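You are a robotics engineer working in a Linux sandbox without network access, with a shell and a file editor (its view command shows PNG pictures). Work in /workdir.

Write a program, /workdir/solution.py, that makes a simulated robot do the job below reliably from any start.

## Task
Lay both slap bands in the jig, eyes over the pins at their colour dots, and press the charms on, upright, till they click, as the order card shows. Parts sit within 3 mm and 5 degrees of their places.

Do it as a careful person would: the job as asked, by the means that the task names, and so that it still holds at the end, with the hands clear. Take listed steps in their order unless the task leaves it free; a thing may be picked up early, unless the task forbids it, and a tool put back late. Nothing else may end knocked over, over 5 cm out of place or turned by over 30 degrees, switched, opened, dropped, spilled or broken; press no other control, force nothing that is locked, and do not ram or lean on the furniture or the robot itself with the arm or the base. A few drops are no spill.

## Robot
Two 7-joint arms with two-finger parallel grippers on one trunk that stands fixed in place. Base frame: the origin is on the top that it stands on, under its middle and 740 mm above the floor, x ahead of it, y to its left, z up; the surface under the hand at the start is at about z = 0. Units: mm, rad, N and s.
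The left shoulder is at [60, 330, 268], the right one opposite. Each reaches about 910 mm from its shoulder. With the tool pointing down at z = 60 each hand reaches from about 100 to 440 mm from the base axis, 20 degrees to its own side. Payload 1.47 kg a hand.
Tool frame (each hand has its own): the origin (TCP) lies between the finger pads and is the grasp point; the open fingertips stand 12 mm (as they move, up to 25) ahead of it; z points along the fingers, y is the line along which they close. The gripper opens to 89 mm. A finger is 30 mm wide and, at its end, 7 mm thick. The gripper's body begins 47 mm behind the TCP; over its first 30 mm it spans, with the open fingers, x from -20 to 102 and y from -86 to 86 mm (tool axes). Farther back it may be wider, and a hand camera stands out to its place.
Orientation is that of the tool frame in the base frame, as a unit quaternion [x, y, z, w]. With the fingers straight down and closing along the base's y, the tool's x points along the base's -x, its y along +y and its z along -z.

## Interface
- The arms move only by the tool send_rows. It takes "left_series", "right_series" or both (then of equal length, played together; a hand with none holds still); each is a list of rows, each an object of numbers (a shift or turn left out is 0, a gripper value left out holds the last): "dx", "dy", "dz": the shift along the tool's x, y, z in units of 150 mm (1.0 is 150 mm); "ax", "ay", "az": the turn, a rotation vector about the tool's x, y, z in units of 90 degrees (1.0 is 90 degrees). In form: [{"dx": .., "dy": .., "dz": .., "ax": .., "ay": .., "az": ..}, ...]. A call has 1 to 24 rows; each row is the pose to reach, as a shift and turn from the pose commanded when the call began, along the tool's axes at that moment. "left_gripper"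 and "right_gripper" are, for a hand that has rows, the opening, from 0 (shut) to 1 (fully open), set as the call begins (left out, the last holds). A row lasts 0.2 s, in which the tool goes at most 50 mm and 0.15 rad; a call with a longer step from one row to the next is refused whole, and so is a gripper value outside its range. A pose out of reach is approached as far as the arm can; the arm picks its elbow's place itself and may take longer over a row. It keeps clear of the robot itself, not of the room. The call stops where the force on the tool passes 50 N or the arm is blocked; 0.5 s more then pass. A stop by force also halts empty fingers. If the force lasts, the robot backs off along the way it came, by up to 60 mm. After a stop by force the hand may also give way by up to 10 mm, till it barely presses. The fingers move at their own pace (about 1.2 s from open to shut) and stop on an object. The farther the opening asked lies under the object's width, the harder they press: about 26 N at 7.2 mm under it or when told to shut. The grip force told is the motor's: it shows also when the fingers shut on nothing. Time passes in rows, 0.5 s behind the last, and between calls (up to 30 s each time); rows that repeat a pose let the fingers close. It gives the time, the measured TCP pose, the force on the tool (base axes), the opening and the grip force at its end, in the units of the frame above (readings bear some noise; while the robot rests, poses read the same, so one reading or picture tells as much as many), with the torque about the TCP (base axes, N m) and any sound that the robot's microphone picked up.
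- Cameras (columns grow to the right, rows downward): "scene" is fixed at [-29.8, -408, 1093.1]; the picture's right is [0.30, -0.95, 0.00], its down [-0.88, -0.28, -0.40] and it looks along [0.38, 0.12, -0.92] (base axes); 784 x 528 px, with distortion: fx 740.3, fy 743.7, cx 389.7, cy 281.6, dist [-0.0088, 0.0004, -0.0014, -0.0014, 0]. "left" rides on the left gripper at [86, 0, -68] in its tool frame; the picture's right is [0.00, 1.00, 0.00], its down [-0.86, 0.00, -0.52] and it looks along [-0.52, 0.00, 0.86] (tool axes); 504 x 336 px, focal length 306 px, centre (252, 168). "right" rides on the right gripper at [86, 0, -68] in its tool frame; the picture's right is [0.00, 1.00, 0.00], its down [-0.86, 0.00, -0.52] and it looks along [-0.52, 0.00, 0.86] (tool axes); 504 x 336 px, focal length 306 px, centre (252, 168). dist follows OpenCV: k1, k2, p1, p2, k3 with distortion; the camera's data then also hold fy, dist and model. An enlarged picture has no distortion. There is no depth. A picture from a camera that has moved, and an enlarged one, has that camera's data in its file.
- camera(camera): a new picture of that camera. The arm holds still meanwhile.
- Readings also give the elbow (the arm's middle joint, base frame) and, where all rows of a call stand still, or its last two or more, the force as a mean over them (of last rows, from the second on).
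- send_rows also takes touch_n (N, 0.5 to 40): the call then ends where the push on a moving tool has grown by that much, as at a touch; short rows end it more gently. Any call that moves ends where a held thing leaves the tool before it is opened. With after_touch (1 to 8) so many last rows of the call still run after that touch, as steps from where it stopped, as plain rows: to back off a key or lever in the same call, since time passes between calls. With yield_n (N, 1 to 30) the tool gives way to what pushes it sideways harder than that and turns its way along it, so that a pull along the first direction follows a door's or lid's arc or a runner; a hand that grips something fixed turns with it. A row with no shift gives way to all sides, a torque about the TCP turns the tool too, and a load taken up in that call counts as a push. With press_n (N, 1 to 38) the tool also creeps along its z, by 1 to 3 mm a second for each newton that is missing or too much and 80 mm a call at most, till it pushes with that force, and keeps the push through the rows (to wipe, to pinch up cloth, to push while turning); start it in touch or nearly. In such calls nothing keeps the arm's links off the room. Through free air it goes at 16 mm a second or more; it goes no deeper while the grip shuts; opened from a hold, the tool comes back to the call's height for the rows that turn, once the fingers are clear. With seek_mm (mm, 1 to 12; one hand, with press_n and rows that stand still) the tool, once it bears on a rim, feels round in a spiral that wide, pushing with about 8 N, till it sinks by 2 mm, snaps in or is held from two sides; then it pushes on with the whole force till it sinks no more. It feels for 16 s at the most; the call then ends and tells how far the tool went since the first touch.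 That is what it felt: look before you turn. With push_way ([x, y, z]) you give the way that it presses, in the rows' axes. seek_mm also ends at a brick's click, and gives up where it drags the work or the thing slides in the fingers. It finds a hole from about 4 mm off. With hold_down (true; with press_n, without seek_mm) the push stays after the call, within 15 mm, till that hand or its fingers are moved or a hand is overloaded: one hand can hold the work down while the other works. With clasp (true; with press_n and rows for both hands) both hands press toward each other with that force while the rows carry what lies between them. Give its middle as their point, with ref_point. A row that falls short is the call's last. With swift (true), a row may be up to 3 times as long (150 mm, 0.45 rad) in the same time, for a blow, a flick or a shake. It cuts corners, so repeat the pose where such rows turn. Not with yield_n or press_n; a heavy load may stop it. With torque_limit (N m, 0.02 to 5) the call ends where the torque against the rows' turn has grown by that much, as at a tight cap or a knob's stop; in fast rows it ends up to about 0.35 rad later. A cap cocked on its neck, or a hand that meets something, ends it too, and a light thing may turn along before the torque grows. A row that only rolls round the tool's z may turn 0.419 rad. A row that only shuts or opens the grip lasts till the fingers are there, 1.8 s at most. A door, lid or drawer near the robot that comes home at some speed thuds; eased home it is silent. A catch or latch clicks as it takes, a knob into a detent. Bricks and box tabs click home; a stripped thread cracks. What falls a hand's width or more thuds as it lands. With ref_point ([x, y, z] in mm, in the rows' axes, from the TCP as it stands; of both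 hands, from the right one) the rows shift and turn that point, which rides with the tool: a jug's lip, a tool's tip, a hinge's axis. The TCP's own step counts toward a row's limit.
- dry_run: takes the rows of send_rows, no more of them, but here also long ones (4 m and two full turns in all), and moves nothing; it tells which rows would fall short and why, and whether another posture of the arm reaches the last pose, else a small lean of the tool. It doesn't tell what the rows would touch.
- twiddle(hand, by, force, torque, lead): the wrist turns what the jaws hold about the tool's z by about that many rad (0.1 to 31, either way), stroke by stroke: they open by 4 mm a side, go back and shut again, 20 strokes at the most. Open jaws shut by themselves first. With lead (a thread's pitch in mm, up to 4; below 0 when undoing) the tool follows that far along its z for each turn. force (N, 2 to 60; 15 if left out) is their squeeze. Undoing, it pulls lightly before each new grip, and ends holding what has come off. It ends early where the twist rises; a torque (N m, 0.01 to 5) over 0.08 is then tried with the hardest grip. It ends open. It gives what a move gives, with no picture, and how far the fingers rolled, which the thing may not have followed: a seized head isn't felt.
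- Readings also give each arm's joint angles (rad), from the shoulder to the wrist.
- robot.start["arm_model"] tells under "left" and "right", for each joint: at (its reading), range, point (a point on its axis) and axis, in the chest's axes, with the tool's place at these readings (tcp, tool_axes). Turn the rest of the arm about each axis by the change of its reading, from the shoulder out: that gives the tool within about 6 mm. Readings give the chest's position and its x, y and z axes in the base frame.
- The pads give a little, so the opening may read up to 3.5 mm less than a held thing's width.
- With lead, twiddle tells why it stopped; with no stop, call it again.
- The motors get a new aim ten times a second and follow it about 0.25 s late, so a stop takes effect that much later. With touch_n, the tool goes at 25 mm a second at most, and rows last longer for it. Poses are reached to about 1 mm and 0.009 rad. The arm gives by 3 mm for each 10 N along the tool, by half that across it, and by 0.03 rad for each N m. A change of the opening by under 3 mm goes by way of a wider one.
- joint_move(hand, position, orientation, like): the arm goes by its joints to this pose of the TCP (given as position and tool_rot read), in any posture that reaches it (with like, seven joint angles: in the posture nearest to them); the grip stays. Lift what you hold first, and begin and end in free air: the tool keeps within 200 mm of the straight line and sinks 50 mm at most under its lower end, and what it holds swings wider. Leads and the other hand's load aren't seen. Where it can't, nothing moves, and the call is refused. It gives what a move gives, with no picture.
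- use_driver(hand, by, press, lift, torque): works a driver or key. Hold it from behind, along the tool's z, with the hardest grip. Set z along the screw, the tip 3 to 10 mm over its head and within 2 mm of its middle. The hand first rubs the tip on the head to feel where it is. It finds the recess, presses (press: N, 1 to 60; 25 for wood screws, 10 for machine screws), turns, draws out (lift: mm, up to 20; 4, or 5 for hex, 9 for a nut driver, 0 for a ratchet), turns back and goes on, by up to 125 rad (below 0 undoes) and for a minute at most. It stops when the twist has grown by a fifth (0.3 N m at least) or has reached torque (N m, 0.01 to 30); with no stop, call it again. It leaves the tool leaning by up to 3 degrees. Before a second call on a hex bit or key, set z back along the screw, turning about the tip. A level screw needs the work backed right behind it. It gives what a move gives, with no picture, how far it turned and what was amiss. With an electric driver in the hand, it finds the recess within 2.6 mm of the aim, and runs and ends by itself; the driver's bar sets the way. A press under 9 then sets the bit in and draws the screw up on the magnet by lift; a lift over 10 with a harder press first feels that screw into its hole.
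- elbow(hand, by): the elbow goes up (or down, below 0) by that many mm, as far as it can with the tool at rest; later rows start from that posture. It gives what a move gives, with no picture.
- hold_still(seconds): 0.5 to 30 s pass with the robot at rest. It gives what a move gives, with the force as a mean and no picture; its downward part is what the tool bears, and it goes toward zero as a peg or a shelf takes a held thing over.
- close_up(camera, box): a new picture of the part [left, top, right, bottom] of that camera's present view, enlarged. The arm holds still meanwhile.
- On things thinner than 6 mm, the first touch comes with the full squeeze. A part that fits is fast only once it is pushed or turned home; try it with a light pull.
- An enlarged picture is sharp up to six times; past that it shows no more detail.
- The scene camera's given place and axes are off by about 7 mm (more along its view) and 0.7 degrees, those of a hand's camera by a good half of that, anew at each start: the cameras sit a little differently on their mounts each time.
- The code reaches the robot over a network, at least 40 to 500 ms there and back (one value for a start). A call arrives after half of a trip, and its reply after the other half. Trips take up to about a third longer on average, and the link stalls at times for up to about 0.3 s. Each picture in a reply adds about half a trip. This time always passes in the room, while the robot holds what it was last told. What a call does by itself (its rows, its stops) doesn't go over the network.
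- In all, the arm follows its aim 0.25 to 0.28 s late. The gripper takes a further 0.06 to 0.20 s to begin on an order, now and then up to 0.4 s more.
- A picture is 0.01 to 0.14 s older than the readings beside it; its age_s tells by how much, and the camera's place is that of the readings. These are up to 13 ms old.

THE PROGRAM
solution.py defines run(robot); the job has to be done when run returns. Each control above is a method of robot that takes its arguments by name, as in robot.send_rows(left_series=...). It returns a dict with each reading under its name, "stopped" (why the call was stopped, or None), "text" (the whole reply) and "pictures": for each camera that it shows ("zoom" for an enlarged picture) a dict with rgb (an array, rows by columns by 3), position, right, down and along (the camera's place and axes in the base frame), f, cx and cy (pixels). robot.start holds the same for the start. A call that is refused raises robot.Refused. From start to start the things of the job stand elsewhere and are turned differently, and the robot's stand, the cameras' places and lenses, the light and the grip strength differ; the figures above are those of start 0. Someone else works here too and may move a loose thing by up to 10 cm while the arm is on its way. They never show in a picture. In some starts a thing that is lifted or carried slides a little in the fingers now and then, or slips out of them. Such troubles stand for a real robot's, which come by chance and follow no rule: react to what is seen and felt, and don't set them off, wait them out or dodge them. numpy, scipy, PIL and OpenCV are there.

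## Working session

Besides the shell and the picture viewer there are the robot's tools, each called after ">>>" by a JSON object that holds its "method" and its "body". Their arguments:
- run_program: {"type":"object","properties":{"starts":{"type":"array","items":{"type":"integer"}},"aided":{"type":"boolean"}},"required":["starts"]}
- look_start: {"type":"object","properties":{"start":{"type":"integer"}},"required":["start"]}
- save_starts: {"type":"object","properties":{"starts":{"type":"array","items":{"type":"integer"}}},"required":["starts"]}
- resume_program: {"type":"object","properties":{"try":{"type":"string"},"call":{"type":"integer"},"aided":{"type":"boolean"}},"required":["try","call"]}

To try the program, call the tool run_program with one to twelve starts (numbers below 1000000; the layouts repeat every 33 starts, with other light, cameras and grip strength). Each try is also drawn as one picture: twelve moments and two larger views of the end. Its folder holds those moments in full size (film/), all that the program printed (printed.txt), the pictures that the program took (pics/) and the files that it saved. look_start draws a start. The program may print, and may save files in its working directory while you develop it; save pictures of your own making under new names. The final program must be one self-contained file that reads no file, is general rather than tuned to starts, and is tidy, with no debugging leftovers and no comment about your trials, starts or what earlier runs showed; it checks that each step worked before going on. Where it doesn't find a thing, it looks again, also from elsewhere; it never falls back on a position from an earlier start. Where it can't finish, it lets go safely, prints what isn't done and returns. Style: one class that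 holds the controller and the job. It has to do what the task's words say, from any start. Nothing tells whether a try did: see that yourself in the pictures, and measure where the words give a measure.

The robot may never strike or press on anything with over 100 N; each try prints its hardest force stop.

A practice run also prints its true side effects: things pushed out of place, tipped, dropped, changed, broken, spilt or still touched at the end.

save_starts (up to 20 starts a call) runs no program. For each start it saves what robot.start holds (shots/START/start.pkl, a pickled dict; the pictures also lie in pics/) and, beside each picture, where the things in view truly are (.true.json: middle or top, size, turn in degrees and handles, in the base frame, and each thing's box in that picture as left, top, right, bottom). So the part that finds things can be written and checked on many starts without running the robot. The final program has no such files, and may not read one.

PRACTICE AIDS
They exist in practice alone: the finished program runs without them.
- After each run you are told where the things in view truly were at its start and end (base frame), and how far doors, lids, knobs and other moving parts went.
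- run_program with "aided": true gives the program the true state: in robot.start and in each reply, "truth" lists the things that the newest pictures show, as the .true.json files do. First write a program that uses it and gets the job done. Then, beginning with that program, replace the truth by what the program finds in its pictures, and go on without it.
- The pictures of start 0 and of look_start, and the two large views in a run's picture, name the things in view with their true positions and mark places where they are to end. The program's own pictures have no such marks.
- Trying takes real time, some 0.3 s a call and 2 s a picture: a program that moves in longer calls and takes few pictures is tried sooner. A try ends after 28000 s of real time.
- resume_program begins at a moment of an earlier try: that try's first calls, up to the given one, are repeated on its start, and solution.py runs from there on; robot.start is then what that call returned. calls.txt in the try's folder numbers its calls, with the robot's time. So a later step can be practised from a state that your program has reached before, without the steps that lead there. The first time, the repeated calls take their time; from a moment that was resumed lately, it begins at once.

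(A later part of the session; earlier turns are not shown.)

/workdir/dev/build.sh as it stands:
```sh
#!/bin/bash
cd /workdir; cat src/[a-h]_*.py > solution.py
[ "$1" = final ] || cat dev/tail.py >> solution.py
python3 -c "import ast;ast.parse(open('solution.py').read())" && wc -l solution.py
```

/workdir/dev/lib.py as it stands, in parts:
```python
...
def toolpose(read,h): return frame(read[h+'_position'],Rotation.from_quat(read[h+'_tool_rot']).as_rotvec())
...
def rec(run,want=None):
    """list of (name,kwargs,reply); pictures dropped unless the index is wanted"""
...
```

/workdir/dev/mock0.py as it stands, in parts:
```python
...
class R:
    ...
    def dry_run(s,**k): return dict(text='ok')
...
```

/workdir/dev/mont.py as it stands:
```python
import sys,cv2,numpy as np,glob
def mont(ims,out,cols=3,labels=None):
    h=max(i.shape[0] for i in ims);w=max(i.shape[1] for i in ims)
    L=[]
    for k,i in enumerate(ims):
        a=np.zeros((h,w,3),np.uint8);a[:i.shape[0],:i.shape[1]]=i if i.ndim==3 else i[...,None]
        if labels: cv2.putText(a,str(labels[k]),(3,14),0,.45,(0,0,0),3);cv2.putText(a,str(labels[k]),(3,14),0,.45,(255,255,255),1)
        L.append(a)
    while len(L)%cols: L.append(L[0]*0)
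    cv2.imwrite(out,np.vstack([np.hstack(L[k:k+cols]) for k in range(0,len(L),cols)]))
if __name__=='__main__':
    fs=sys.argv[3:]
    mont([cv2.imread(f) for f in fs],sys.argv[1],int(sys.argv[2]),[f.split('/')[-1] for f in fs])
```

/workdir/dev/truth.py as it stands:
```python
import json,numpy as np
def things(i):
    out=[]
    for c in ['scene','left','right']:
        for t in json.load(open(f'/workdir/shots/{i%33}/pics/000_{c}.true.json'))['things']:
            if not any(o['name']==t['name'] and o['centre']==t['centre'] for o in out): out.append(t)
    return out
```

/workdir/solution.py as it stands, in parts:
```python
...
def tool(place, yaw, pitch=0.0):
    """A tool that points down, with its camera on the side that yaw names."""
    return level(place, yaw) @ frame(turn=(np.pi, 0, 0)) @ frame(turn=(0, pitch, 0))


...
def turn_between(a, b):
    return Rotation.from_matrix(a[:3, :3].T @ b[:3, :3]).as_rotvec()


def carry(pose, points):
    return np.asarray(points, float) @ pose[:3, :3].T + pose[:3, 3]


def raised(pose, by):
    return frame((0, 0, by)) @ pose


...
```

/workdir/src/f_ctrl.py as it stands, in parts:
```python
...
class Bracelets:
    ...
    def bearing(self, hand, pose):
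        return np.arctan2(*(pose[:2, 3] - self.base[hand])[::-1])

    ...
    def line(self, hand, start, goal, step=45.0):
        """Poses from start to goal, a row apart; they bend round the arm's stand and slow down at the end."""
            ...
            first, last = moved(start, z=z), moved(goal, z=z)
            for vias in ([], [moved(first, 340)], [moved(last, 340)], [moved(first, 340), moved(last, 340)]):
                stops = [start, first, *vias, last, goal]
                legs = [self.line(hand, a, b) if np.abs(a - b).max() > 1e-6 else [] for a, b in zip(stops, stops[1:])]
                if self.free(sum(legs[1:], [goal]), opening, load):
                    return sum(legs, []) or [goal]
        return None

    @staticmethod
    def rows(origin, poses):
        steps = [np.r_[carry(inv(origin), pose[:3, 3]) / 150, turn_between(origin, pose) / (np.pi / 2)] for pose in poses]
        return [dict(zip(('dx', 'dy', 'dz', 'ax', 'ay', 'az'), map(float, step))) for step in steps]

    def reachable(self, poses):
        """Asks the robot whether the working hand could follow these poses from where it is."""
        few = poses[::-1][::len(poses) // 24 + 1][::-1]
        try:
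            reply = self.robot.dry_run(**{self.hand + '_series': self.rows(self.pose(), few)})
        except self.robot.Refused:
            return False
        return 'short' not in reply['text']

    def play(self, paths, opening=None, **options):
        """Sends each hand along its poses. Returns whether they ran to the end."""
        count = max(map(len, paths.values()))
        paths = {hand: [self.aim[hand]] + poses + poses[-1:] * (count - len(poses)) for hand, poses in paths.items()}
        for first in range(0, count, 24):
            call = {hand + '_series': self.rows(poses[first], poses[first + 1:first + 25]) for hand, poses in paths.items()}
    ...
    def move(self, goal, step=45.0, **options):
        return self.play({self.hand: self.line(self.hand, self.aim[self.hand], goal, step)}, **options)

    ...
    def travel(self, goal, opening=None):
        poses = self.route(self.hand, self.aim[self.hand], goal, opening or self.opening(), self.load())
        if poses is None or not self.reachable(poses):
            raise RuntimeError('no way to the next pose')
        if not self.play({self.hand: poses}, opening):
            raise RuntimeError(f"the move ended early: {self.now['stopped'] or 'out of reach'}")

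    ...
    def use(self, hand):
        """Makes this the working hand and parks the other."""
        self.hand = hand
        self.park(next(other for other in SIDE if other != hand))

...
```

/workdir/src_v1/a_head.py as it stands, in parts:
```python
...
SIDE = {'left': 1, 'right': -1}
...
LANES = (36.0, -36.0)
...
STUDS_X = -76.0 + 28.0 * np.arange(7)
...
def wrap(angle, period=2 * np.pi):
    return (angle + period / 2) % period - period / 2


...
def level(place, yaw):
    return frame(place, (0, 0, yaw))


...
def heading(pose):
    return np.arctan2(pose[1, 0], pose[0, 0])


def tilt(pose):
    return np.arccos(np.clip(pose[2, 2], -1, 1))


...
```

View /workdir/v/lay.png

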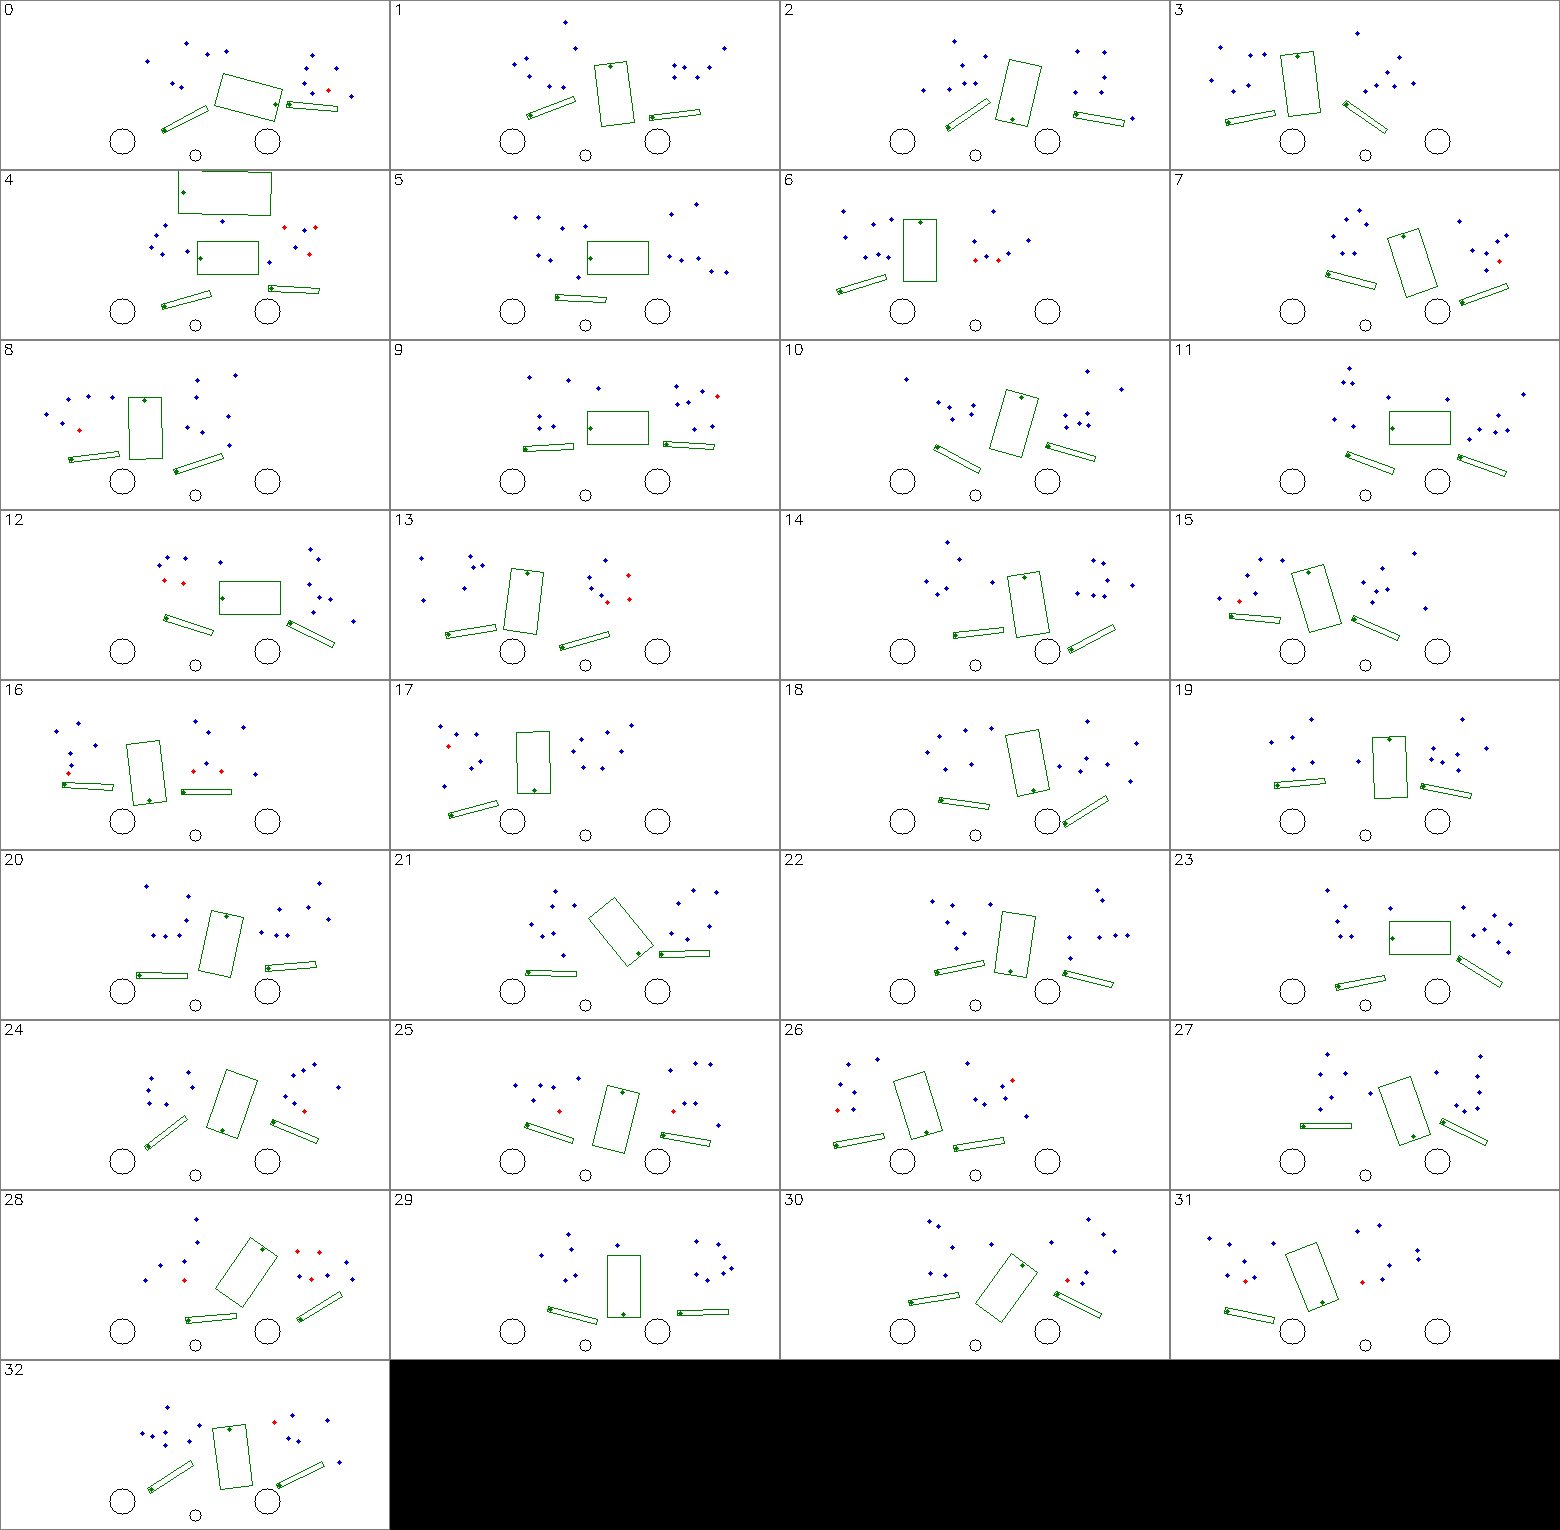

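```bash
cd /workdir; cat > dev/t_post.py <<'E'
from lib import *
R=rec(sys.argv[1]);h=sys.argv[2];base=np.array([60,330*SIDE[h]]);last=None;k=0
for n,(name,kw,r) in enumerate(R):
    if name=='send_rows' and isinstance(r,dict) and h+'_series' in kw:
        T=toolpose(r,h);d=T[:2,3]-base;b=np.arctan2(d[1],d[0]);q=np.array(r[h+'_joint angles'])
        if last is None or np.abs(q-last).max()>0.4:
            print(n,f"r{norm(d):4.0f} z{T[2,3]:4.0f} b{np.degrees(b):5.0f} roll{np.degrees(wrap(heading(T)-b)):5.0f} tilt{180-np.degrees(tilt(T)):3.0f}",q,r[h+'_elbow'][2]);last=q;k+=1
            if k>int(sys.argv[3]):break
E
cd dev; python3 t_post.py 013_start3 left 45; echo; python3 t_post.py 011_start9 right 40
```

```text
1 r 318 z 341 b   13 roll  167 tilt  0 [-0.59 -0.57  0.27  2.21  0.14  1.48  2.77] 540.1
2 r 422 z 342 b   41 roll  -41 tilt 16 [-0.04 -0.46 -0.63  2.13 -0.11  1.16 -0.62] 551.8
3 r 500 z 341 b   50 roll -140 tilt 24 [-0.39  0.58 -0.99  1.12  0.62  2.05 -2.77] 496.4
6 r 346 z 342 b   20 roll -111 tilt 24 [ 0.33 -0.43 -0.74  2.03  0.11  1.58 -1.93] 551.6
9 r 353 z 343 b  -23 roll  -67 tilt 24 [ 0.45 -0.54 -0.24  2.27  0.3   1.31 -1.4 ] 545.2
17 r 394 z 299 b   82 roll  -22 tilt  0 [-0.68 -0.37 -0.64  2.12 -0.22  1.33 -0.19] 556.4
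21 r 272 z 367 b   14 roll  155 tilt 31 [-0.93 -1.14  0.19  2.57  0.62  1.42  2.12] 437.9
41 r 294 z 244 b   -7 roll   12 tilt  2 [-0.12 -0.61  0.2   2.52  0.12  1.26  0.09] 537.6
46 r 304 z 225 b    4 roll   48 tilt 10 [-0.37 -0.47  0.2   2.47  0.21  1.28  0.62] 551.0
50 r 281 z 235 b  -15 roll  131 tilt 20 [-0.62 -0.72  0.87  2.42  0.23  1.44  2.03] 512.5
54 r 259 z 237 b    0 roll   86 tilt  0 [-0.41 -0.81  0.32  2.65  0.24  1.29  1.26] 504.7
58 r 244 z 237 b  -11 roll   32 tilt 15 [ 0.03 -1.11  0.25  2.85  0.09  1.16  0.51] 443.2
62 r 325 z 224 b  -15 roll  -23 tilt 10 [ 0.26 -0.35  0.05  2.38 -0.04  1.28 -0.36] 561.8
66 r 259 z 239 b   -5 roll  -99 tilt 15 [ 0.45 -0.8  -0.47  2.61 -0.07  1.3  -1.67] 507.4
68 r 393 z 300 b   83 roll  -23 tilt  0 [-0.67 -0.38 -0.66  2.12 -0.23  1.33 -0.19] 557.3
98 r 207 z 224 b   64 roll  -64 tilt 15 [-0.64 -1.33 -0.56  2.85 -0.36  1.39 -0.81] 382.6
102 r 217 z 119 b   60 roll -140 tilt  0 [-0.24 -1.17 -0.89  2.96 -0.84  1.29 -1.77] 414.3
108 r 269 z 119 b   -8 roll -164 tilt  1 [ 0.95 -0.77 -0.84  2.83 -0.69  1.01 -2.32] 505.4
118 r 275 z  46 b  -16 roll -158 tilt  1 [ 1.15 -0.39 -1.02  2.88 -0.67  0.59 -2.27] 548.8
123 r 290 z 143 b  -10 roll -123 tilt 15 [ 0.98 -0.61 -0.93  2.64 -0.29  1.06 -1.97] 524.9
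130 r 376 z 295 b   81 roll  -28 tilt  0 [-0.46 -0.52 -0.76  2.19 -0.36  1.36 -0.16] 542.4
142 r 205 z 228 b   64 roll  -64 tilt 15 [-0.52 -1.4  -0.62  2.83 -0.44  1.46 -0.7 ] 362.1
149 r 551 z 343 b   48 roll -138 tilt 24 [ 1.83 -0.95 -1.88  0.58 -0.59  2.17 -2.1 ] 426.1
152 r 425 z 343 b   30 roll -120 tilt 24 [ 1.14 -0.7  -1.36  1.69 -0.28  1.69 -1.73] 498.6
155 r 374 z 344 b   -8 roll  -82 tilt 24 [ 1.03 -0.65 -0.85  2.13 -0.07  1.36 -1.3 ] 522.2
164 r 266 z 225 b  -12 roll  -63 tilt 15 [ 0.66 -0.98 -0.55  2.75 -0.25  1.15 -0.93] 469.4
172 r 260 z 144 b  -22 roll   70 tilt 15 [ 0.21 -0.77  0.41  2.93  0.03  0.87  1.33] 512.2
176 r 343 z 226 b  -74 roll   63 tilt 15 [ 0.73 -0.64  0.63  2.56  0.15  1.    1.01] 527.7
180 r 351 z 119 b  -72 roll  127 tilt  0 [ 0.41 -0.33  0.84  2.61  0.35  0.79  1.94] 555.3
187 r 259 z 119 b   -9 roll   17 tilt  2 [ 0.15 -0.59  0.03  2.9  -0.02  0.84  0.33] 542.5
202 r 228 z 141 b    3 roll  -36 tilt 15 [ 0.06 -1.14 -0.37  3.12 -0.21  0.93 -0.59] 436.9
206 r 236 z 142 b   -7 roll   54 tilt 15 [ 0.13 -0.95  0.22  3.05 -0.07  0.91  1.13] 480.0
208 r 236 z 343 b   -7 roll   54 tilt 15 [ 0.1  -0.98  0.15  2.48 -0.1   1.48  1.02] 473.6
209 r 478 z 341 b   56 roll -146 tilt 24 [ 1.26 -1.1  -1.28  1.2  -0.78  2.16 -1.89] 411.7
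232 r 316 z 342 b   32 roll -122 tilt 24 [ 0.95 -1.19 -0.95  2.01 -0.49  1.85 -1.38] 405.9
256 r 284 z 345 b  -19 roll  -71 tilt 24 [ 1.08 -1.05 -0.65  2.39 -0.22  1.42 -0.92] 451.9
321 r 291 z  97 b   31 roll  -31 tilt  0 [ 0.3  -0.58 -0.92  2.81 -0.63  0.82 -0.07] 531.9
328 r 330 z 100 b    1 roll    7 tilt  0 [ 0.67 -0.32 -0.72  2.7  -0.33  0.71  0.36] 558.8
352 r 417 z 100 b   18 roll -162 tilt  0 [ 1.36 -0.45 -1.65  2.37 -0.61  0.84 -2.38] 529.4
359 r 219 z  98 b  -22 roll -140 tilt  0 [ 0.94 -0.89 -0.69  3.03 -0.64  0.98 -1.99] 484.2
383 r 326 z 100 b   38 roll  -38 tilt  0 [ 0.07 -0.35 -0.77  2.71 -0.37  0.72 -0.38] 557.3
390 r 338 z  99 b  -34 roll    0 tilt  0 [ 0.74 -0.22 -0.14  2.69 -0.06  0.67  0.05] 564.2
395 r 394 z 300 b   83 roll  -23 tilt  0 [-0.29 -0.54 -0.92  2.11 -0.43  1.41 -0.01] 539.3
498 r 539 z  99 b  -33 roll   33 tilt  0 [ 0.43  0.39  0.17  1.93 -0.08  0.83  0.64] 520.5
503 r 575 z 101 b  -31 roll   -7 tilt  0 [ 0.34  0.5   0.23  1.76 -0.14  0.9  -0.04] 503.1
511 r 346 z  99 b  -11 roll -162 tilt  0 [-0.09 -0.2   0.29  2.66  0.09  0.67 -2.88] 563.8

1 r 347 z 340 b  -21 roll -159 tilt  0 [-1.06 -0.53  0.52  2.14  0.26  1.48  2.52] 547.5
2 r 440 z 342 b  -42 roll   42 tilt 16 [-0.58 -0.3  -0.23  2.08  0.15  1.17 -0.85] 563.0
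3 r 501 z 344 b  -50 roll  140 tilt 24 [-0.72  0.45 -0.41  1.13  0.38  1.97 -2.61] 510.3
6 r 345 z 341 b  -21 roll  110 tilt 24 [-0.38 -0.29 -0.19  2.02  0.3   1.63 -2.14] 561.6
9 r 352 z 343 b   23 roll   67 tilt 24 [-0.21 -0.54  0.25  2.24  0.55  1.44 -1.64] 544.1
12 r 394 z 300 b  -83 roll   23 tilt  0 [-1.32 -0.29 -0.11  2.13 -0.03  1.3  -0.37] 566.1
21 r 300 z 346 b   -4 roll  119 tilt 22 [-0.29 -0.79  0.34  2.4  -0.12  1.33 -2.01] 512.5
22 r 337 z 367 b   25 roll  154 tilt 31 [ 0.24 -0.9   0.26  2.52 -0.03  1.02 -2.68] 488.0
42 r 336 z 236 b   36 roll    0 tilt  0 [-0.44 -0.78  0.86  2.42  0.58  1.33 -0.53] 499.9
46 r 342 z 226 b   47 roll   48 tilt 10 [-0.21 -0.62  0.95  2.35  0.36  1.3  -1.18] 522.2
50 r 321 z 236 b   30 roll  131 tilt 20 [ 0.01 -0.3   0.32  2.29  0.3   1.44 -2.6 ] 559.0
54 r 296 z 235 b   44 roll   87 tilt  0 [ 0.03 -0.76  0.6   2.55  0.41  1.29 -1.92] 511.2
58 r 282 z 239 b   34 roll   32 tilt 15 [-0.21 -1.03  0.52  2.72  0.69  1.31 -1.21] 460.9
62 r 366 z 228 b   30 roll  -24 tilt 10 [-0.89 -0.65  1.14  2.2   0.59  1.48 -0.12] 514.6
66 r 301 z 238 b   39 roll  -98 tilt 15 [-0.55 -1.29  0.98  2.46  0.71  1.56  1.02] 379.9
68 r 394 z 302 b  -83 roll   23 tilt  0 [-1.33 -0.29 -0.09  2.13 -0.03  1.31 -0.36] 563.8
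136 r 209 z 228 b  -46 roll   65 tilt 15 [-0.86 -1.11 -0.17  2.85  0.1   1.32 -1.29] 443.3
140 r 217 z 118 b  -41 roll  129 tilt  0 [-0.51 -0.85 -0.26  3.03 -0.23  0.96 -2.08] 497.8
143 r 216 z  39 b  -41 roll  129 tilt  0 [-0.53 -0.49 -0.28  3.13 -0.29  0.5  -2.06] 550.1
146 r 300 z 119 b   36 roll   55 tilt  3 [ 0.18 -0.41  0.45  2.74  0.26  0.85 -1.17] 555.2
165 r 210 z 228 b  -46 roll   65 tilt 15 [-0.65 -1.15 -0.33  2.85 -0.06  1.32 -1.13] 431.1
172 r 554 z 344 b  -48 roll  138 tilt 24 [-0.84  0.92 -0.67  0.36  0.81  2.28 -2.51] 415.3
175 r 427 z 342 b  -30 roll  120 tilt 24 [ 0.02  0.04 -0.75  1.68  0.34  1.72 -2.31] 560.5
178 r 372 z 344 b    8 roll   83 tilt 24 [ 0.24 -0.39 -0.3   2.12  0.31  1.41 -1.66] 558.1
187 r 280 z 228 b   34 roll   63 tilt 15 [ 0.36 -0.76  0.03  2.7   0.3   1.15 -1.42] 518.8
193 r 292 z  60 b   37 roll   55 tilt  0 [ 0.32 -0.27  0.37  2.87  0.18  0.53 -1.08] 563.1
211 r 241 z 143 b   40 roll   11 tilt 15 [ 0.39 -1.11  0.35  3.11  0.5   0.92 -0.56] 443.7
215 r 273 z 144 b   34 roll   97 tilt 15 [ 0.57 -0.54 -0.16  2.79  0.21  0.96 -1.97] 548.3
217 r 275 z 341 b   34 roll   97 tilt 15 [ 0.55 -0.65 -0.13  2.3   0.18  1.56 -1.83] 532.9
218 r 479 z 344 b  -56 roll  146 tilt 24 [-0.37  0.57 -1.12  1.2   0.59  2.07 -2.92] 501.1
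238 r 318 z 342 b  -32 roll  122 tilt 24 [ 0.26 -0.52 -0.81  2.05  0.01  1.66 -2.01] 539.9
262 r 286 z 342 b   19 roll   71 tilt 24 [ 0.33 -0.75 -0.23  2.4   0.26  1.42 -1.45] 515.6
335 r 502 z 100 b   33 roll   78 tilt  0 [ 0.52  0.28  0.06  2.08 -0.02  0.79 -1.34] 537.8
342 r 300 z  97 b   22 roll   68 tilt  0 [ 0.4  -0.35 -0.01  2.81 -0.    0.68 -1.19] 561.8
354 r 481 z 100 b   62 roll   31 tilt  0 [ 0.71  0.23  0.38  2.17 -0.12  0.76 -0.45] 542.2
361 r 328 z 101 b   51 roll   39 tilt  0 [ 0.6  -0.27  0.31  2.72  0.12  0.69 -0.77] 564.5
374 r 360 z  99 b  -14 roll  -21 tilt  0 [-0.24 -0.14 -0.01  2.61  0.    0.68  0.36] 563.3
382 r 540 z 102 b   62 roll   32 tilt  0 [ 0.59  0.44  0.55  1.92 -0.29  0.86 -0.36] 513.6
389 r 225 z 100 b   24 roll   66 tilt  0 [ 0.27 -0.74  0.18  3.04  0.17  0.83 -1.28] 517.5
401 r 616 z  96 b   42 roll    5 tilt  0 [ 0.45  0.66  0.36  1.53 -0.26  1.    0.07] 467.9
408 r 286 z  98 b   44 roll -133 tilt  0 [ 0.5  -0.43  0.3   2.86  0.19  0.7   2.19] 554.4
```

```bash
cd /workdir; python3 - <<'E'
import re
s=open('src/f_ctrl.py').read()
old=s[s.index("    @staticmethod\n    def rows"):s.index("    def reachable")]
new='''    @staticmethod
    def rows(origin, poses):
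        rows, last = [], np.zeros(3)
        for pose in poses:
            turn = turn_between(origin, pose)
            axis = turn / norm(turn) if norm(turn) > 1e-6 else last / max(norm(last), 1e-6)
            last = min((turn + laps * 2 * np.pi * axis for laps in (0, -1, 1)), key=lambda t: norm(t - last))
            step = np.r_[carry(inv(origin), pose[:3, 3]) / 150, last / (np.pi / 2)]
            rows.append(dict(zip(('dx', 'dy', 'dz', 'ax', 'ay', 'az'), map(float, step))))
        return rows

'''
s=s.replace(old,new);open('src/f_ctrl.py','w').write(s)
E
cat > dev/x_kin.py <<'E'

# ---- experiment ----
class Bracelets(Bracelets):
    def q(s): return np.round(s.now[s.hand+'_joint angles'],2).tolist()
    def jm(s,goal,like=True):
        h=s.hand;t=s.now['time']
        k=dict(like=[-SIDE[h]*s.bearing(h,goal),-0.3,0,2.5,0,0.9,SIDE[h]*s.roll(h,goal)]) if like is True else dict(like=like) if like else {}
        q0=s.q()
        try: s.now=s.robot.r.joint_move(hand=h,position=goal[:3,3].tolist(),orientation=Rotation.from_matrix(goal[:3,:3]).as_quat().tolist(),**k)
        except s.robot.Refused as x: print('X jm refused',goal[:3,3].round(0),x);return False
        s.aim[h]=s.pose()
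        print('X jm',q0,'->',s.q(),'dt',round(s.now['time']-t,1),'err',carry(inv(goal),s.pose()[:3,3]).round(1),np.degrees(turn_between(goal,s.pose())).round(1),s.now['stopped'],[l for l in s.now['text'].split('\n') if not l.startswith(('time','left_','right_','chest'))])
        return True
    def at(s,r,b,z,roll): return tool((*(s.base[s.hand]+r*np.array([np.cos(rad(b)),np.sin(rad(b))])),z),rad(b+roll))
    def dry(s,goal):
        ab=raised(goal,100-goal[2,3]);P=s.line(s.hand,s.aim[s.hand],ab)+s.line(s.hand,ab,goal)
        few=P[::-1][::len(P)//24+1][::-1]
        t=s.robot.r.dry_run(**{s.hand+'_series':s.rows(s.pose(),few)})['text']
        t=' '.join(l for l in t.split('\n') if not l.startswith(('time','left_','right_','chest')))
        if 'short' not in t: return '.'
        s.texts.add(t)
        return ('B' if 'body' in t else 'J'+t.split('joint ')[1][0] if 'joint ' in t else 'x')+('+' if 'another posture of the arm reaches' in t else '')
    def run(s):
        s.texts=set()
        s.use('left')
        s.travel(s.at(330,0,200,0));s.jm(s.pose())
        for _ in range(2):
            for r,b,roll in ((260,0,150),(500,-50,150),(500,-50,-150),(260,0,-150),(330,0,0)): s.move(s.at(r,b,200,roll))
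            print('X drifted',s.q())
        s.jm(s.pose())
        for _ in range(2):
            for r,b,roll in ((260,0,150),(500,-50,150),(500,-50,-150),(260,0,-150),(330,0,0)): s.move(s.at(r,b,200,roll))
        print('X drifted',s.q());t=s.now['time'];s.now=s.robot.r.elbow(hand='left',by=300);print('X elbow',s.q(),s.now['time']-t,s.pose()[:3,3],s.now['text'][-200:])
        s.jm(s.at(550,-55,150,140));s.jm(s.at(300,40,150,-140));s.jm(s.at(330,0,150,0))
        rolls=range(-170,171,34)
        print('X rolls',list(rolls))
        for b in (0,60,-50):
            s.jm(s.at(330,b,150,0))
            for z in (54,28):
                for r in (130,160,190,205,220,235,260): print('X near b',b,'z',z,'r',r,' '.join(f'{s.dry(s.at(r,b,z,roll)):3}' for roll in rolls))
        s.jm(s.at(450,-45,150,0))
        for x in (110,150,190,240):
            for y in (100,0,-100,-200,-250,-300,-350):
                d=np.array([x,y])-s.base['left'];print('X cross',x,y,'r',round(norm(d)),' '.join(f'{s.dry(s.at(norm(d),np.degrees(np.arctan2(d[1],d[0])),54,roll)):3}' for roll in rolls))
        for z in (28,54):
            for r in (660,680,700,720): print('X far',z,r,' '.join(f'{s.dry(s.at(r,-50,z,roll)):3}' for roll in rolls))
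        s.jm(s.at(330,0,200,0))
        for roll in (0,90,-90):
            s.jm(s.at(170,0,150,roll),like=[0,0.1,0,2.5,3.0,-0.9,-3.0+rad(roll) if roll>=0 else 3.0+rad(roll)])
            for r in (130,160,190,220): print('X flipped',roll,r,' '.join(f'{s.dry(s.at(r,0,54,roll+d)):3}' for d in (-60,-30,0,30,60)))
        s.jm(s.at(330,0,200,0))
        for t in list(s.texts)[:25]: print('T',t)
E
dev/build.sh; cat dev/x_kin.py >> solution.py
```

```text
1430 solution.py
```

>>> {"method": "run_program", "body": {"starts": [9]}}

```text
start 9: the program ran to its end; ended at 266 s after 960 calls; force stops 0; side effects: none; picture: runs/014_start9/film.png
truly, at the start (base frame, mm): band jig middle [303.0, -150.0, 14.0], turned -90.0 degrees; slap band middle [214.0, 166.0, 18.0], turned -87.0 degrees; slap band middle [225.0, -472.0, 18.0], turned -93.0 degrees; heart charm middle [310.0, -581.0, 5.0], turned 81.0 degrees; letter m charm middle [535.0, 252.0, 5.0], turned 144.0 degrees; letter a charm middle [469.0, -535.0, 12.0], turned -1.0 degrees; letter m charm middle [357.0, 207.0, 12.0], turned -130.0 degrees; letter a charm middle [297.0, -496.0, 5.0], turned -110.0 degrees; letter n charm middle [485.0, -62.0, 5.0], turned -70.0 degrees; heart charm middle [492.0, -415.0, 12.0], turned 66.0 degrees; star charm middle [310.0, 141.0, 12.0], turned -87.0 degrees; letter b charm middle [447.0, -600.0, 9.0], turned 40.0 degrees; letter r charm middle [520.0, 77.0, 5.0], turned 46.0 degrees; letter a charm middle [421.0, -471.0, 12.0], turned -57.0 degrees; letter v charm middle [303.0, 208.0, 12.0], turned -64.0 degrees; letter o charm middle [412.0, -420.0, 12.0], turned -35.0 degrees
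truly, at the end (base frame, mm): band jig middle [303.0, -150.0, 14.0], turned -90.0 degrees; slap band middle [214.0, 166.0, 18.0], turned -87.0 degrees; slap band middle [225.0, -472.0, 18.0], turned -93.0 degrees; heart charm middle [310.0, -581.0, 5.0], turned 81.0 degrees; letter m charm middle [535.0, 252.0, 5.0], turned 144.0 degrees; letter a charm middle [469.0, -535.0, 12.0], turned -1.0 degrees; letter m charm middle [357.0, 207.0, 12.0], turned -130.0 degrees; letter a charm middle [297.0, -496.0, 5.0], turned -110.0 degrees; letter n charm middle [485.0, -62.0, 5.0], turned -70.0 degrees; heart charm middle [492.0, -415.0, 12.0], turned 66.0 degrees; star charm middle [310.0, 141.0, 12.0], turned -87.0 degrees; letter b charm middle [447.0, -600.0, 9.0], turned 40.0 degrees; letter r charm middle [520.0, 77.0, 5.0], turned 46.0 degrees; letter a charm middle [421.0, -471.0, 12.0], turned -57.0 degrees; letter v charm middle [303.0, 208.0, 12.0], turned -64.0 degrees; letter o charm middle [412.0, -420.0, 12.0], turned -35.0 degrees

T left hand would fall short: row 15, 16, 17, 18, 19, 20 (row 15: the arm would meet the other arm; short by 20.0 mm and 0.14 rad; no clear posture reaches the last pose from here; it does with the tool turned by [-0.192, -0.175, 0.0] rad about the base axes)
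real 762 sim 265.6
```

```bash
cd /workdir; grep -E '^X' runs/014_start9/log.txt | cut -c1-230; grep '^T' runs/014_start9/log.txt | cut -c1-330 | sed 's/row [0-9, ]*(/(/' | head -8
```

```text
X jm [-0.12, -0.45, 0.11, 2.56, 0.06, 1.04, -0.05] -> [-0.02, -0.45, 0.02, 2.56, 0.01, 1.03, -0.01] dt 0.9 err [-0.   0.2 -0.2] [-0.  -0.   0.1] None []
X drifted [-1.86, 1.0, 2.11, 2.48, -0.82, 1.41, 0.72]
X drifted [-2.48, 0.54, 2.54, 2.54, -0.34, 1.09, 0.3]
X jm [-2.48, 0.54, 2.54, 2.54, -0.34, 1.09, 0.3] -> [-0.0, -0.44, 0.01, 2.56, -0.0, 1.03, 0.01] dt 4.0 err [ 0.2 -0.4 -0.1] [ 0.1  0.2 -0.1] None []
X drifted [-2.48, 0.55, 2.53, 2.54, -0.34, 1.09, 0.29]
X elbow [-2.58, 0.52, 2.62, 2.55, -0.28, 1.07, 0.23] 1.0 [389.4 332.  199. ] joint angles: [-0.833, -0.34, -0.525, 2.128, -0.171, 1.316, -0.244]
X jm [-2.58, 0.52, 2.62, 2.55, -0.28, 1.07, 0.23] -> [1.07, 0.35, -0.12, 1.83, 0.05, 0.97, 2.4] dt 5.0 err [0.2 0.7 0.1] [ 0.1 -0.1  0.1] None []
X jm [1.07, 0.35, -0.12, 1.83, 0.05, 0.97, 2.4] -> [-0.49, -0.5, -0.21, 2.74, -0.13, 0.9, -2.34] dt 6.1 err [-0.5  0.3  0.2] [ 0.2 -0.  -0.2] None []
X jm [-0.49, -0.5, -0.21, 2.74, -0.13, 0.9, -2.34] -> [-0.01, -0.37, 0.0, 2.65, 0.0, 0.87, -0.0] dt 3.4 err [ 0.  -0.1  0. ] [-0.1 -0.1 -0.1] None []
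X rolls [-170, -136, -102, -68, -34, 0, 34, 68, 102, 136, 170]
X jm [-0.01, -0.37, 0.0, 2.65, 0.0, 0.87, -0.0] -> [-0.01, -0.37, 0.0, 2.65, 0.0, 0.87, -0.0] dt 0.9 err [ 0.  -0.2  0. ] [-0.1 -0.1 -0.1] None []
X near b 0 z 54 r 130 B   J2+ B   B   J2+ J2+ J2+ B   B   J4+ J4 
X near b 0 z 54 r 160 B   J2+ J2+ J2+ J2+ J2+ J2+ J2+ J2+ J4+ J4 
X near b 0 z 54 r 190 .   .   .   .   .   .   .   .   .   .   B+ 
X near b 0 z 54 r 205 .   .   .   .   .   .   .   .   .   .   .  
X near b 0 z 54 r 220 .   .   .   .   .   .   .   .   .   .   .  
X near b 0 z 54 r 235 .   .   .   .   .   .   .   .   .   .   .  
X near b 0 z 54 r 260 .   .   .   .   .   .   .   .   .   .   .  
X near b 0 z 28 r 130 B   J2  B   B   J2+ J2+ J2+ B   B   J4  J4 
X near b 0 z 28 r 160 B   J2+ J2  J2+ J2+ J2+ J2+ J2+ J2  J4+ J4 
X near b 0 z 28 r 190 .   .   .   .   .   .   .   .   .   .   B+ 
X near b 0 z 28 r 205 .   .   .   .   .   .   .   .   .   .   .  
X near b 0 z 28 r 220 .   .   .   .   .   .   .   .   .   .   .  
X near b 0 z 28 r 235 .   .   .   .   .   .   .   .   .   .   .  
X near b 0 z 28 r 260 .   .   .   .   .   .   .   .   .   .   .  
X jm [-0.01, -0.37, 0.0, 2.65, 0.0, 0.87, -0.0] -> [-1.03, -0.37, -0.01, 2.64, -0.0, 0.87, 0.0] dt 21.1 err [ 0.2 -0.1  0.1] [-0.1 -0.2 -0. ] None []
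X near b 60 z 54 r 130 B   J2+ B   B   J2+ J2+ J2+ J2  B   J4+ J4 
X near b 60 z 54 r 160 B   J2+ J2+ J2+ J2+ J2+ J2+ J2+ J2+ J4+ B  
X near b 60 z 54 r 190 .   .   .   .   .   .   .   .   .   .   B+ 
X near b 60 z 54 r 205 .   .   .   .   .   .   .   .   .   .   .  
X near b 60 z 54 r 220 .   .   .   .   .   .   .   .   .   .   .  
X near b 60 z 54 r 235 .   .   .   .   .   .   .   .   .   .   .  
X near b 60 z 54 r 260 .   .   .   .   .   .   .   .   .   .   .  
X near b 60 z 28 r 130 B   J2+ B   B   J2+ J2+ J2+ J2  B   J4+ J4 
X near b 60 z 28 r 160 B   J2+ J2+ J2+ J2+ J2+ J2+ J2+ J2+ J4+ B  
X near b 60 z 28 r 190 .   .   .   .   .   .   .   .   .   .   B+ 
X near b 60 z 28 r 205 .   .   .   .   .   .   .   .   .   .   .  
X near b 60 z 28 r 220 .   .   .   .   .   .   .   .   .   .   .  
X near b 60 z 28 r 235 .   .   .   .   .   .   .   .   .   .   .  
X near b 60 z 28 r 260 .   .   .   .   .   .   .   .   .   .   .  
X jm [-1.03, -0.37, -0.01, 2.64, -0.0, 0.87, 0.0] -> [0.85, -0.36, 0.03, 2.64, 0.01, 0.87, -0.01] dt 21.7 err [0.5 0.5 0.6] [ 0.  -0.3  0.1] None []
X near b -50 z 54 r 130 B   J2+ B   J2  J2+ J2+ J2+ B   B   J2+ J4 
X near b -50 z 54 r 160 B   J2+ J2+ J2+ J2+ J2+ J2+ J2+ J2+ J4+ J4 
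X near b -50 z 54 r 190 .   .   .   .   .   .   .   .   .   .   B+ 
X near b -50 z 54 r 205 .   .   .   .   .   .   .   .   .   .   .  
X near b -50 z 54 r 220 .   .   .   .   .   .   .   .   .   .   .  
X near b -50 z 54 r 235 .   .   .   .   .   .   .   .   .   .   .  
X near b -50 z 54 r 260 .   .   .   .   .   .   .   .   .   .   .  
X near b -50 z 28 r 130 B   J2+ B   J2  J2+ J2+ J2+ B   B   J2+ J4 
X near b -50 z 28 r 160 B   J2+ J2  J2+ J2+ J2+ J2+ J2+ J2+ J4+ J4 
X near b -50 z 28 r 190 .   .   .   .   .   .   .   .   .   .   B+ 
X near b -50 z 28 r 205 .   .   .   .   .   .   .   .   .   .   J4+
X near b -50 z 28 r 220 .   .   .   .   .   .   .   .   .   .   .  
X near b -50 z 28 r 235 .   .   .   .   .   .   .   .   .   .   .  
X near b -50 z 28 r 260 .   .   .   .   .   .   .   .   .   .   .  
X jm [0.85, -0.36, 0.03, 2.64, 0.01, 0.87, -0.01] -> [0.79, 0.04, -0.0, 2.24, 0.0, 0.87, 0.0] dt 20.2 err [0.  0.1 0.5] [ 0.   0.  -0.2] None []
X cross 110 100 r 235 .   .   .   .   .   .   .   .   .   .   .  
X cross 110 0 r 334 .   .   B   .   .   .   .   .   .   .   .  
X cross 110 -100 r 433 .   .   .   .   .   .   .   .   .   .   .  
X cross 110 -200 r 532 x   x   x   x   x   x   x   x   x   x   x  
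X cross 110 -250 r 582 x   x   x   x   x   x   x   x   x   x   x  
X cross 110 -300 r 632 x   x   x   x   x   x   x   x   x   x   x  
X cross 110 -350 r 682 x   x   x   x   x   x   x   x   x   x   x  
X cross 150 100 r 247 .   .   .   .   .   .   .   .   .   .   .  
X cross 150 0 r 342 .   .   .   .   .   .   .   .   .   .   .  
X cross 150 -100 r 439 .   .   .   .   .   .   .   .   .   .   .  
X cross 150 -200 r 538 x   x   x   x   x   x   x   x   x   x   x  
X cross 150 -250 r 587 x   x   x   x   x   x   x   x   x   x   x  
X cross 150 -300 r 636 x   x   x   x   x   x   x   x   x   x   x  
X cross 150 -350 r 686 x   x   x   x   x   x   x   x   x   x   x  
X cross 190 100 r 264 .   .   .   .   .   .   .   .   .   .   .  
X cross 190 0 r 355 .   .   .   .   .   .   .   .   .   .   .  
X cross 190 -100 r 449 .   .   .   .   .   .   .   .   .   .   .  
X cross 190 -200 r 546 .   .   .   .   .   .   x+  .   .   .   .  
X cross 190 -250 r 594 x   x   x   x   x   x   x   x   x   x   x  
X cross 190 -300 r 643 x   x   x   x   x   x   x   x   x   x   x  
X cross 190 -350 r 692 x   x   x   x   x   x   x   x   x   x   x  
X cross 240 100 r 292 .   .   .   .   .   .   .   .   .   .   .  
X cross 240 0 r 376 .   .   .   .   .   .   .   .   .   .   .  
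X cross 240 -100 r 466 .   .   .   .   .   .   .   .   .   .   .  
X cross 240 -200 r 560 .   .   .   .   .   .   .   .   .   .   .  
X cross 240 -250 r 607 .   .   .   .   .   .   .   .   .   .   .  
X cross 240 -300 r 655 .   .   .   .   .   .   .   .   .   .   .  
X cross 240 -350 r 703 .   .   B   .   .   .   .   .   .   .   x+ 
X far 28 660 .   .   .   .   .   .   .   .   .   .   .  
X far 28 680 .   .   .   .   .   .   .   .   .   .   .  
X far 28 700 .   .   .   .   .   .   .   .   .   .   .  
X far 28 720 .   .   .   .   .   .   .   .   .   .   .  
X far 54 660 .   .   .   .   .   .   .   .   .   .   .  
X far 54 680 .   .   .   .   .   .   .   .   .   .   .  
X far 54 700 .   .   .   .   .   .   .   .   .   .   .  
X far 54 720 .   .   .   .   .   .   .   .   .   .   .  
X jm [0.79, 0.04, -0.0, 2.24, 0.0, 0.87, 0.0] -> [0.0, -0.45, 0.0, 2.56, 0.0, 1.03, 0.0] dt 51.9 err [ 0.2  0.8 -0.2] [-0.   0.1  0. ] None []
X jm [0.0, -0.45, 0.0, 2.56, 0.0, 1.03, 0.0] -> [0.27, -0.41, -0.2, 2.67, 3.04, -0.87, -2.99] dt 5.4 err [0.6 0.1 0.5] [ 0.1 -0.   0.1] None []
X flipped 0 130 B   .   .   .   B  
X flipped 0 160 .   .   .   .   .  
X flipped 0 190 .   .   .   .   .  
X flipped 0 220 .   .   .   .   .  
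X jm [0.27, -0.41, -0.2, 2.67, 3.04, -0.87, -2.99] -> [0.22, -0.41, -0.17, 2.67, 3.06, -0.87, -1.45] dt 5.1 err [0.5 0.3 0.1] [ 0. -0. -0.] None []
X flipped 90 130 .   B   B   B   B  
X flipped 90 160 .   .   B+  .   .  
X flipped 90 190 .   .   .   .   .  
X flipped 90 220 .   .   .   .   .  
X jm [0.22, -0.41, -0.17, 2.67, 3.06, -0.87, -1.45] -> [0.61, -0.47, -0.43, 2.69, 2.9, -0.9, 1.94] dt 6.9 err [0.1 0.1 0.1] [ 0.2 -0.1  0.2] None []
X flipped -90 130 B   B   B   B   .  
X flipped -90 160 .   .   B+  .   .  
X flipped -90 190 .   .   .   .   .  
X flipped -90 220 .   .   .   .   .  
X jm [0.61, -0.47, -0.43, 2.69, 2.9, -0.9, 1.94] -> [0.0, -0.45, -0.0, 2.56, -0.0, 1.04, 0.0] dt 6.9 err [ 0.5 -0.4 -0.2] [-0.  -0.   0.1] None []
T left hand would fall short: (row 8: the arm would meet the other arm; short by 42.0 mm and 0.105 rad; no clear posture reaches the last pose from here)
T left hand would fall short: (row 8: the arm would meet the other arm; short by 18.0 mm and 0.07 rad; no clear posture reaches the last pose from here)
T left hand would fall short: (row 10: the arm would meet the other arm; short by 14.0 mm and 0.105 rad; no clear posture reaches the last pose from here; it does with the tool turned by [-0.209, 0.157, 0.0] rad about the base axes)
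T left hand would fall short: (row 10: the arm would meet the other arm; short by 33.0 mm and 0.279 rad; no clear posture reaches the last pose from here)
T left hand would fall short: (row 19: joint 4, 7 at its end (1 is at the shoulder); short by 29.0 mm and 0.0 rad; another posture of the arm reaches the last pose)
T left hand would fall short: (row 12: the arm would meet the robot's body; short by 12.0 mm and 0.105 rad; no clear posture reaches the last pose from here)
T left hand would fall short: (row 7: the arm would meet the other arm; short by 21.0 mm and 0.14 rad; no clear posture reaches the last pose from here)
T left hand would fall short: (row 9: the arm would meet the robot's body; short by 6.0 mm and 0.035 rad; no clear posture reaches the last pose from here)
```

```bash
cd /workdir/dev; cat > t_reach.py <<'E'
from lib import *
from truth import things
B={'left':np.array([60,330]),'right':np.array([60,-330])}
for i in range(33):
    T=things(i);j=[t for t in T if 'jig' in t['name']][0];J=level((*j['centre'][:2],20),rad(j['yaw']))
    out=[]
    for y in LANES:
        for x in STUDS_X:
            p=carry(J,(x,y,0))[:2];h=min(B,key=lambda h:norm(p-B[h]));d=p-B[h];o=[k for k in B if k!=h][0]
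            if norm(d)<215: out.append((round(norm(d)),round(np.degrees(wrap(heading(J)-np.arctan2(d[1],d[0]),np.pi))),round(norm(p-B[o]))))
    bs=[]
    for t in T:
        if 'slap' in t['name']:
            P=level(t['centre'],rad(t['yaw']));bs.append([[round(norm(carry(P,(x,0,0))[:2]-B[h])) for x in (-94,0,94)] for h in B])
    cs=sorted(round(min(norm(np.array(t['centre'][:2])-b) for b in B.values())) for t in T if 'charm' in t['name'])
    print(i,sorted(out),'|',[min(b,key=lambda e:e[1]) for b in bs],cs[:2])
E
python3 t_reach.py
```

```text
0 [(147, 67, 655), (160, 58, 631), (177, 50, 607), (196, 44, 582)] | [[208, 300, 394], [200, 258, 333]] [301, 315]
1 [(200, -42, 527)] | [[151, 235, 325], [112, 145, 217]] [302, 304]
2 [(181, -52, 564), (200, -46, 577)] | [[229, 321, 413], [184, 254, 336]] [253, 259]
3 [(166, 12, 667), (193, 10, 678), (194, 33, 601)] | [[297, 219, 160], [439, 348, 259]] [289, 318]
4 [] | [[201, 295, 388], [109, 156, 234]] [225, 320]
5 [] | [[225, 316, 407]] [256, 257]
6 [(193, 13, 644)] | [[290, 222, 178]] [257, 282]
7 [(155, -1, 626), (173, -26, 554), (183, -1, 625), (198, -22, 553), (211, -1, 624)] | [[244, 303, 377], [131, 225, 319]] [292, 321]
8 [(166, 26, 609), (191, 22, 617), (207, 44, 540)] | [[244, 171, 129], [408, 325, 251]] [241, 303]
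9 [] | [[165, 225, 303], [177, 218, 285]] [272, 289]
10 [] | [[225, 271, 337], [161, 170, 223]] [262, 302]
11 [(207, -87, 703), (208, 86, 676), (212, 78, 650)] | [[413, 319, 225], [155, 214, 292]] [242, 307]
12 [(207, -87, 703), (208, 86, 676), (212, 78, 650)] | [[258, 323, 400], [165, 212, 283]] [276, 344]
13 [(142, -5, 670), (154, 23, 599), (170, -4, 673), (180, 19, 602), (198, -4, 678), (206, 17, 607)] | [[292, 210, 144], [239, 332, 425]] [268, 317]
14 [(134, -7, 636), (160, -34, 564), (162, -6, 638), (184, -29, 566), (190, -5, 641), (209, -25, 570)] | [[415, 326, 241], [117, 208, 300]] [297, 307]
15 [(176, 53, 576), (195, 46, 591)] | [[311, 230, 165], [396, 302, 208]] [206, 315]
16 [(165, 37, 595), (188, 32, 606), (213, 28, 617)] | [[302, 226, 170], [395, 308, 227]] [219, 312]
17 [(202, 19, 629)] | [[271, 186, 118]] [306, 310]
18 [(204, 0, 651)] | [[209, 291, 379], [91, 177, 268]] [258, 272]
19 [] | [[178, 179, 224], [167, 145, 179]] [236, 249]
20 [] | [[115, 195, 284], [108, 156, 235]] [260, 271]
21 [] | [[119, 196, 283], [172, 210, 277]] [271, 274]
22 [(184, -50, 553), (203, -44, 564)] | [[190, 282, 374], [124, 193, 278]] [184, 267]
23 [(207, -87, 703), (208, 86, 676), (212, 78, 650)] | [[219, 313, 407], [179, 210, 272]] [301, 332]
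24 [] | [[144, 238, 332], [178, 184, 232]] [284, 291]
25 [(200, -76, 493), (209, -68, 505)] | [[179, 212, 275], [124, 164, 236]] [240, 291]
26 [(182, 36, 625), (205, 31, 641)] | [[299, 218, 154], [409, 321, 237]] [228, 325]
27 [(195, -9, 594)] | [[172, 223, 295], [178, 180, 225]] [260, 270]
28 [(212, -70, 567)] | [[354, 263, 176], [168, 261, 354]] [255, 290]
29 [(176, -42, 557), (197, -37, 565)] | [[208, 283, 367], [141, 224, 313]] [314, 324]
30 [] | [[143, 206, 287], [173, 183, 235]] [248, 272]
31 [(186, 48, 599), (205, 42, 616)] | [[302, 209, 117]] [301, 315]
32 [(161, -37, 561), (184, -32, 564), (208, -27, 569), (212, -53, 489)] | [[152, 246, 339], [102, 191, 284]] [303, 308]
```

```bash
cd /workdir; python3 - <<'E'
s=open('dev/x_kin.py').read()
s=s[:s.index("    def run(s):")]
s+='''    def run(s):
        s.texts=set()
        s.use('right');h='right';k=SIDE[h]
        s.travel(s.at(330,0,200,0));s.jm(s.pose())
        for b in (10,):
          for roll in (-150,-120,-90,-70,-50,-30,-10,0,10,30,50,70,90,120,150):
            g=1 if k*roll>=0 else -1
            s.jm(s.at(280,b,200,roll),like=[-k*rad(b)+0.4*g,-0.1,-0.3*g,2.3,2.95*g,-0.9,k*rad(roll)-g*(np.pi-0.25)])
            print('X flip roll',roll,'z40',' '.join(f'{s.dry(s.at(r,b,40,roll)):3}' for r in (110,120,130,145,160,180,200)),'| z100',' '.join(f'{s.dry(s.at(r,b,99,roll)):3}' for r in (130,160)),'| z160',' '.join(f'{s.dry(s.at(r,b,160,roll)):3}' for r in (130,160)))
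        s.jm(s.at(280,10,200,0),like=[0.5,-0.1,-0.3,2.3,2.95,-0.9,-2.9])
        s.move(s.at(135,10,100,0));print('X at',s.q(),s.pose()[:3,3])
        s.move(s.at(135,10,100,-25));print('X at',s.q(),s.pose()[:3,3])
        s.move(s.at(135,10,100,25));print('X at',s.q(),s.pose()[:3,3])
        s.move(s.at(135,10,200,25));print('X at',s.q(),s.pose()[:3,3])
        s.move(s.at(400,40,100,100));print('X at',s.q(),s.pose()[:3,3])
        s.move(s.at(400,40,100,-100));print('X at',s.q(),s.pose()[:3,3])
        s.jm(s.at(330,0,200,0))
        for t in list(s.texts)[:25]: print('T',t)
'''
open('dev/x_kin2.py','w').write(s)
E
dev/build.sh; cat dev/x_kin2.py >> solution.py
```

```text
1430 solution.py
```

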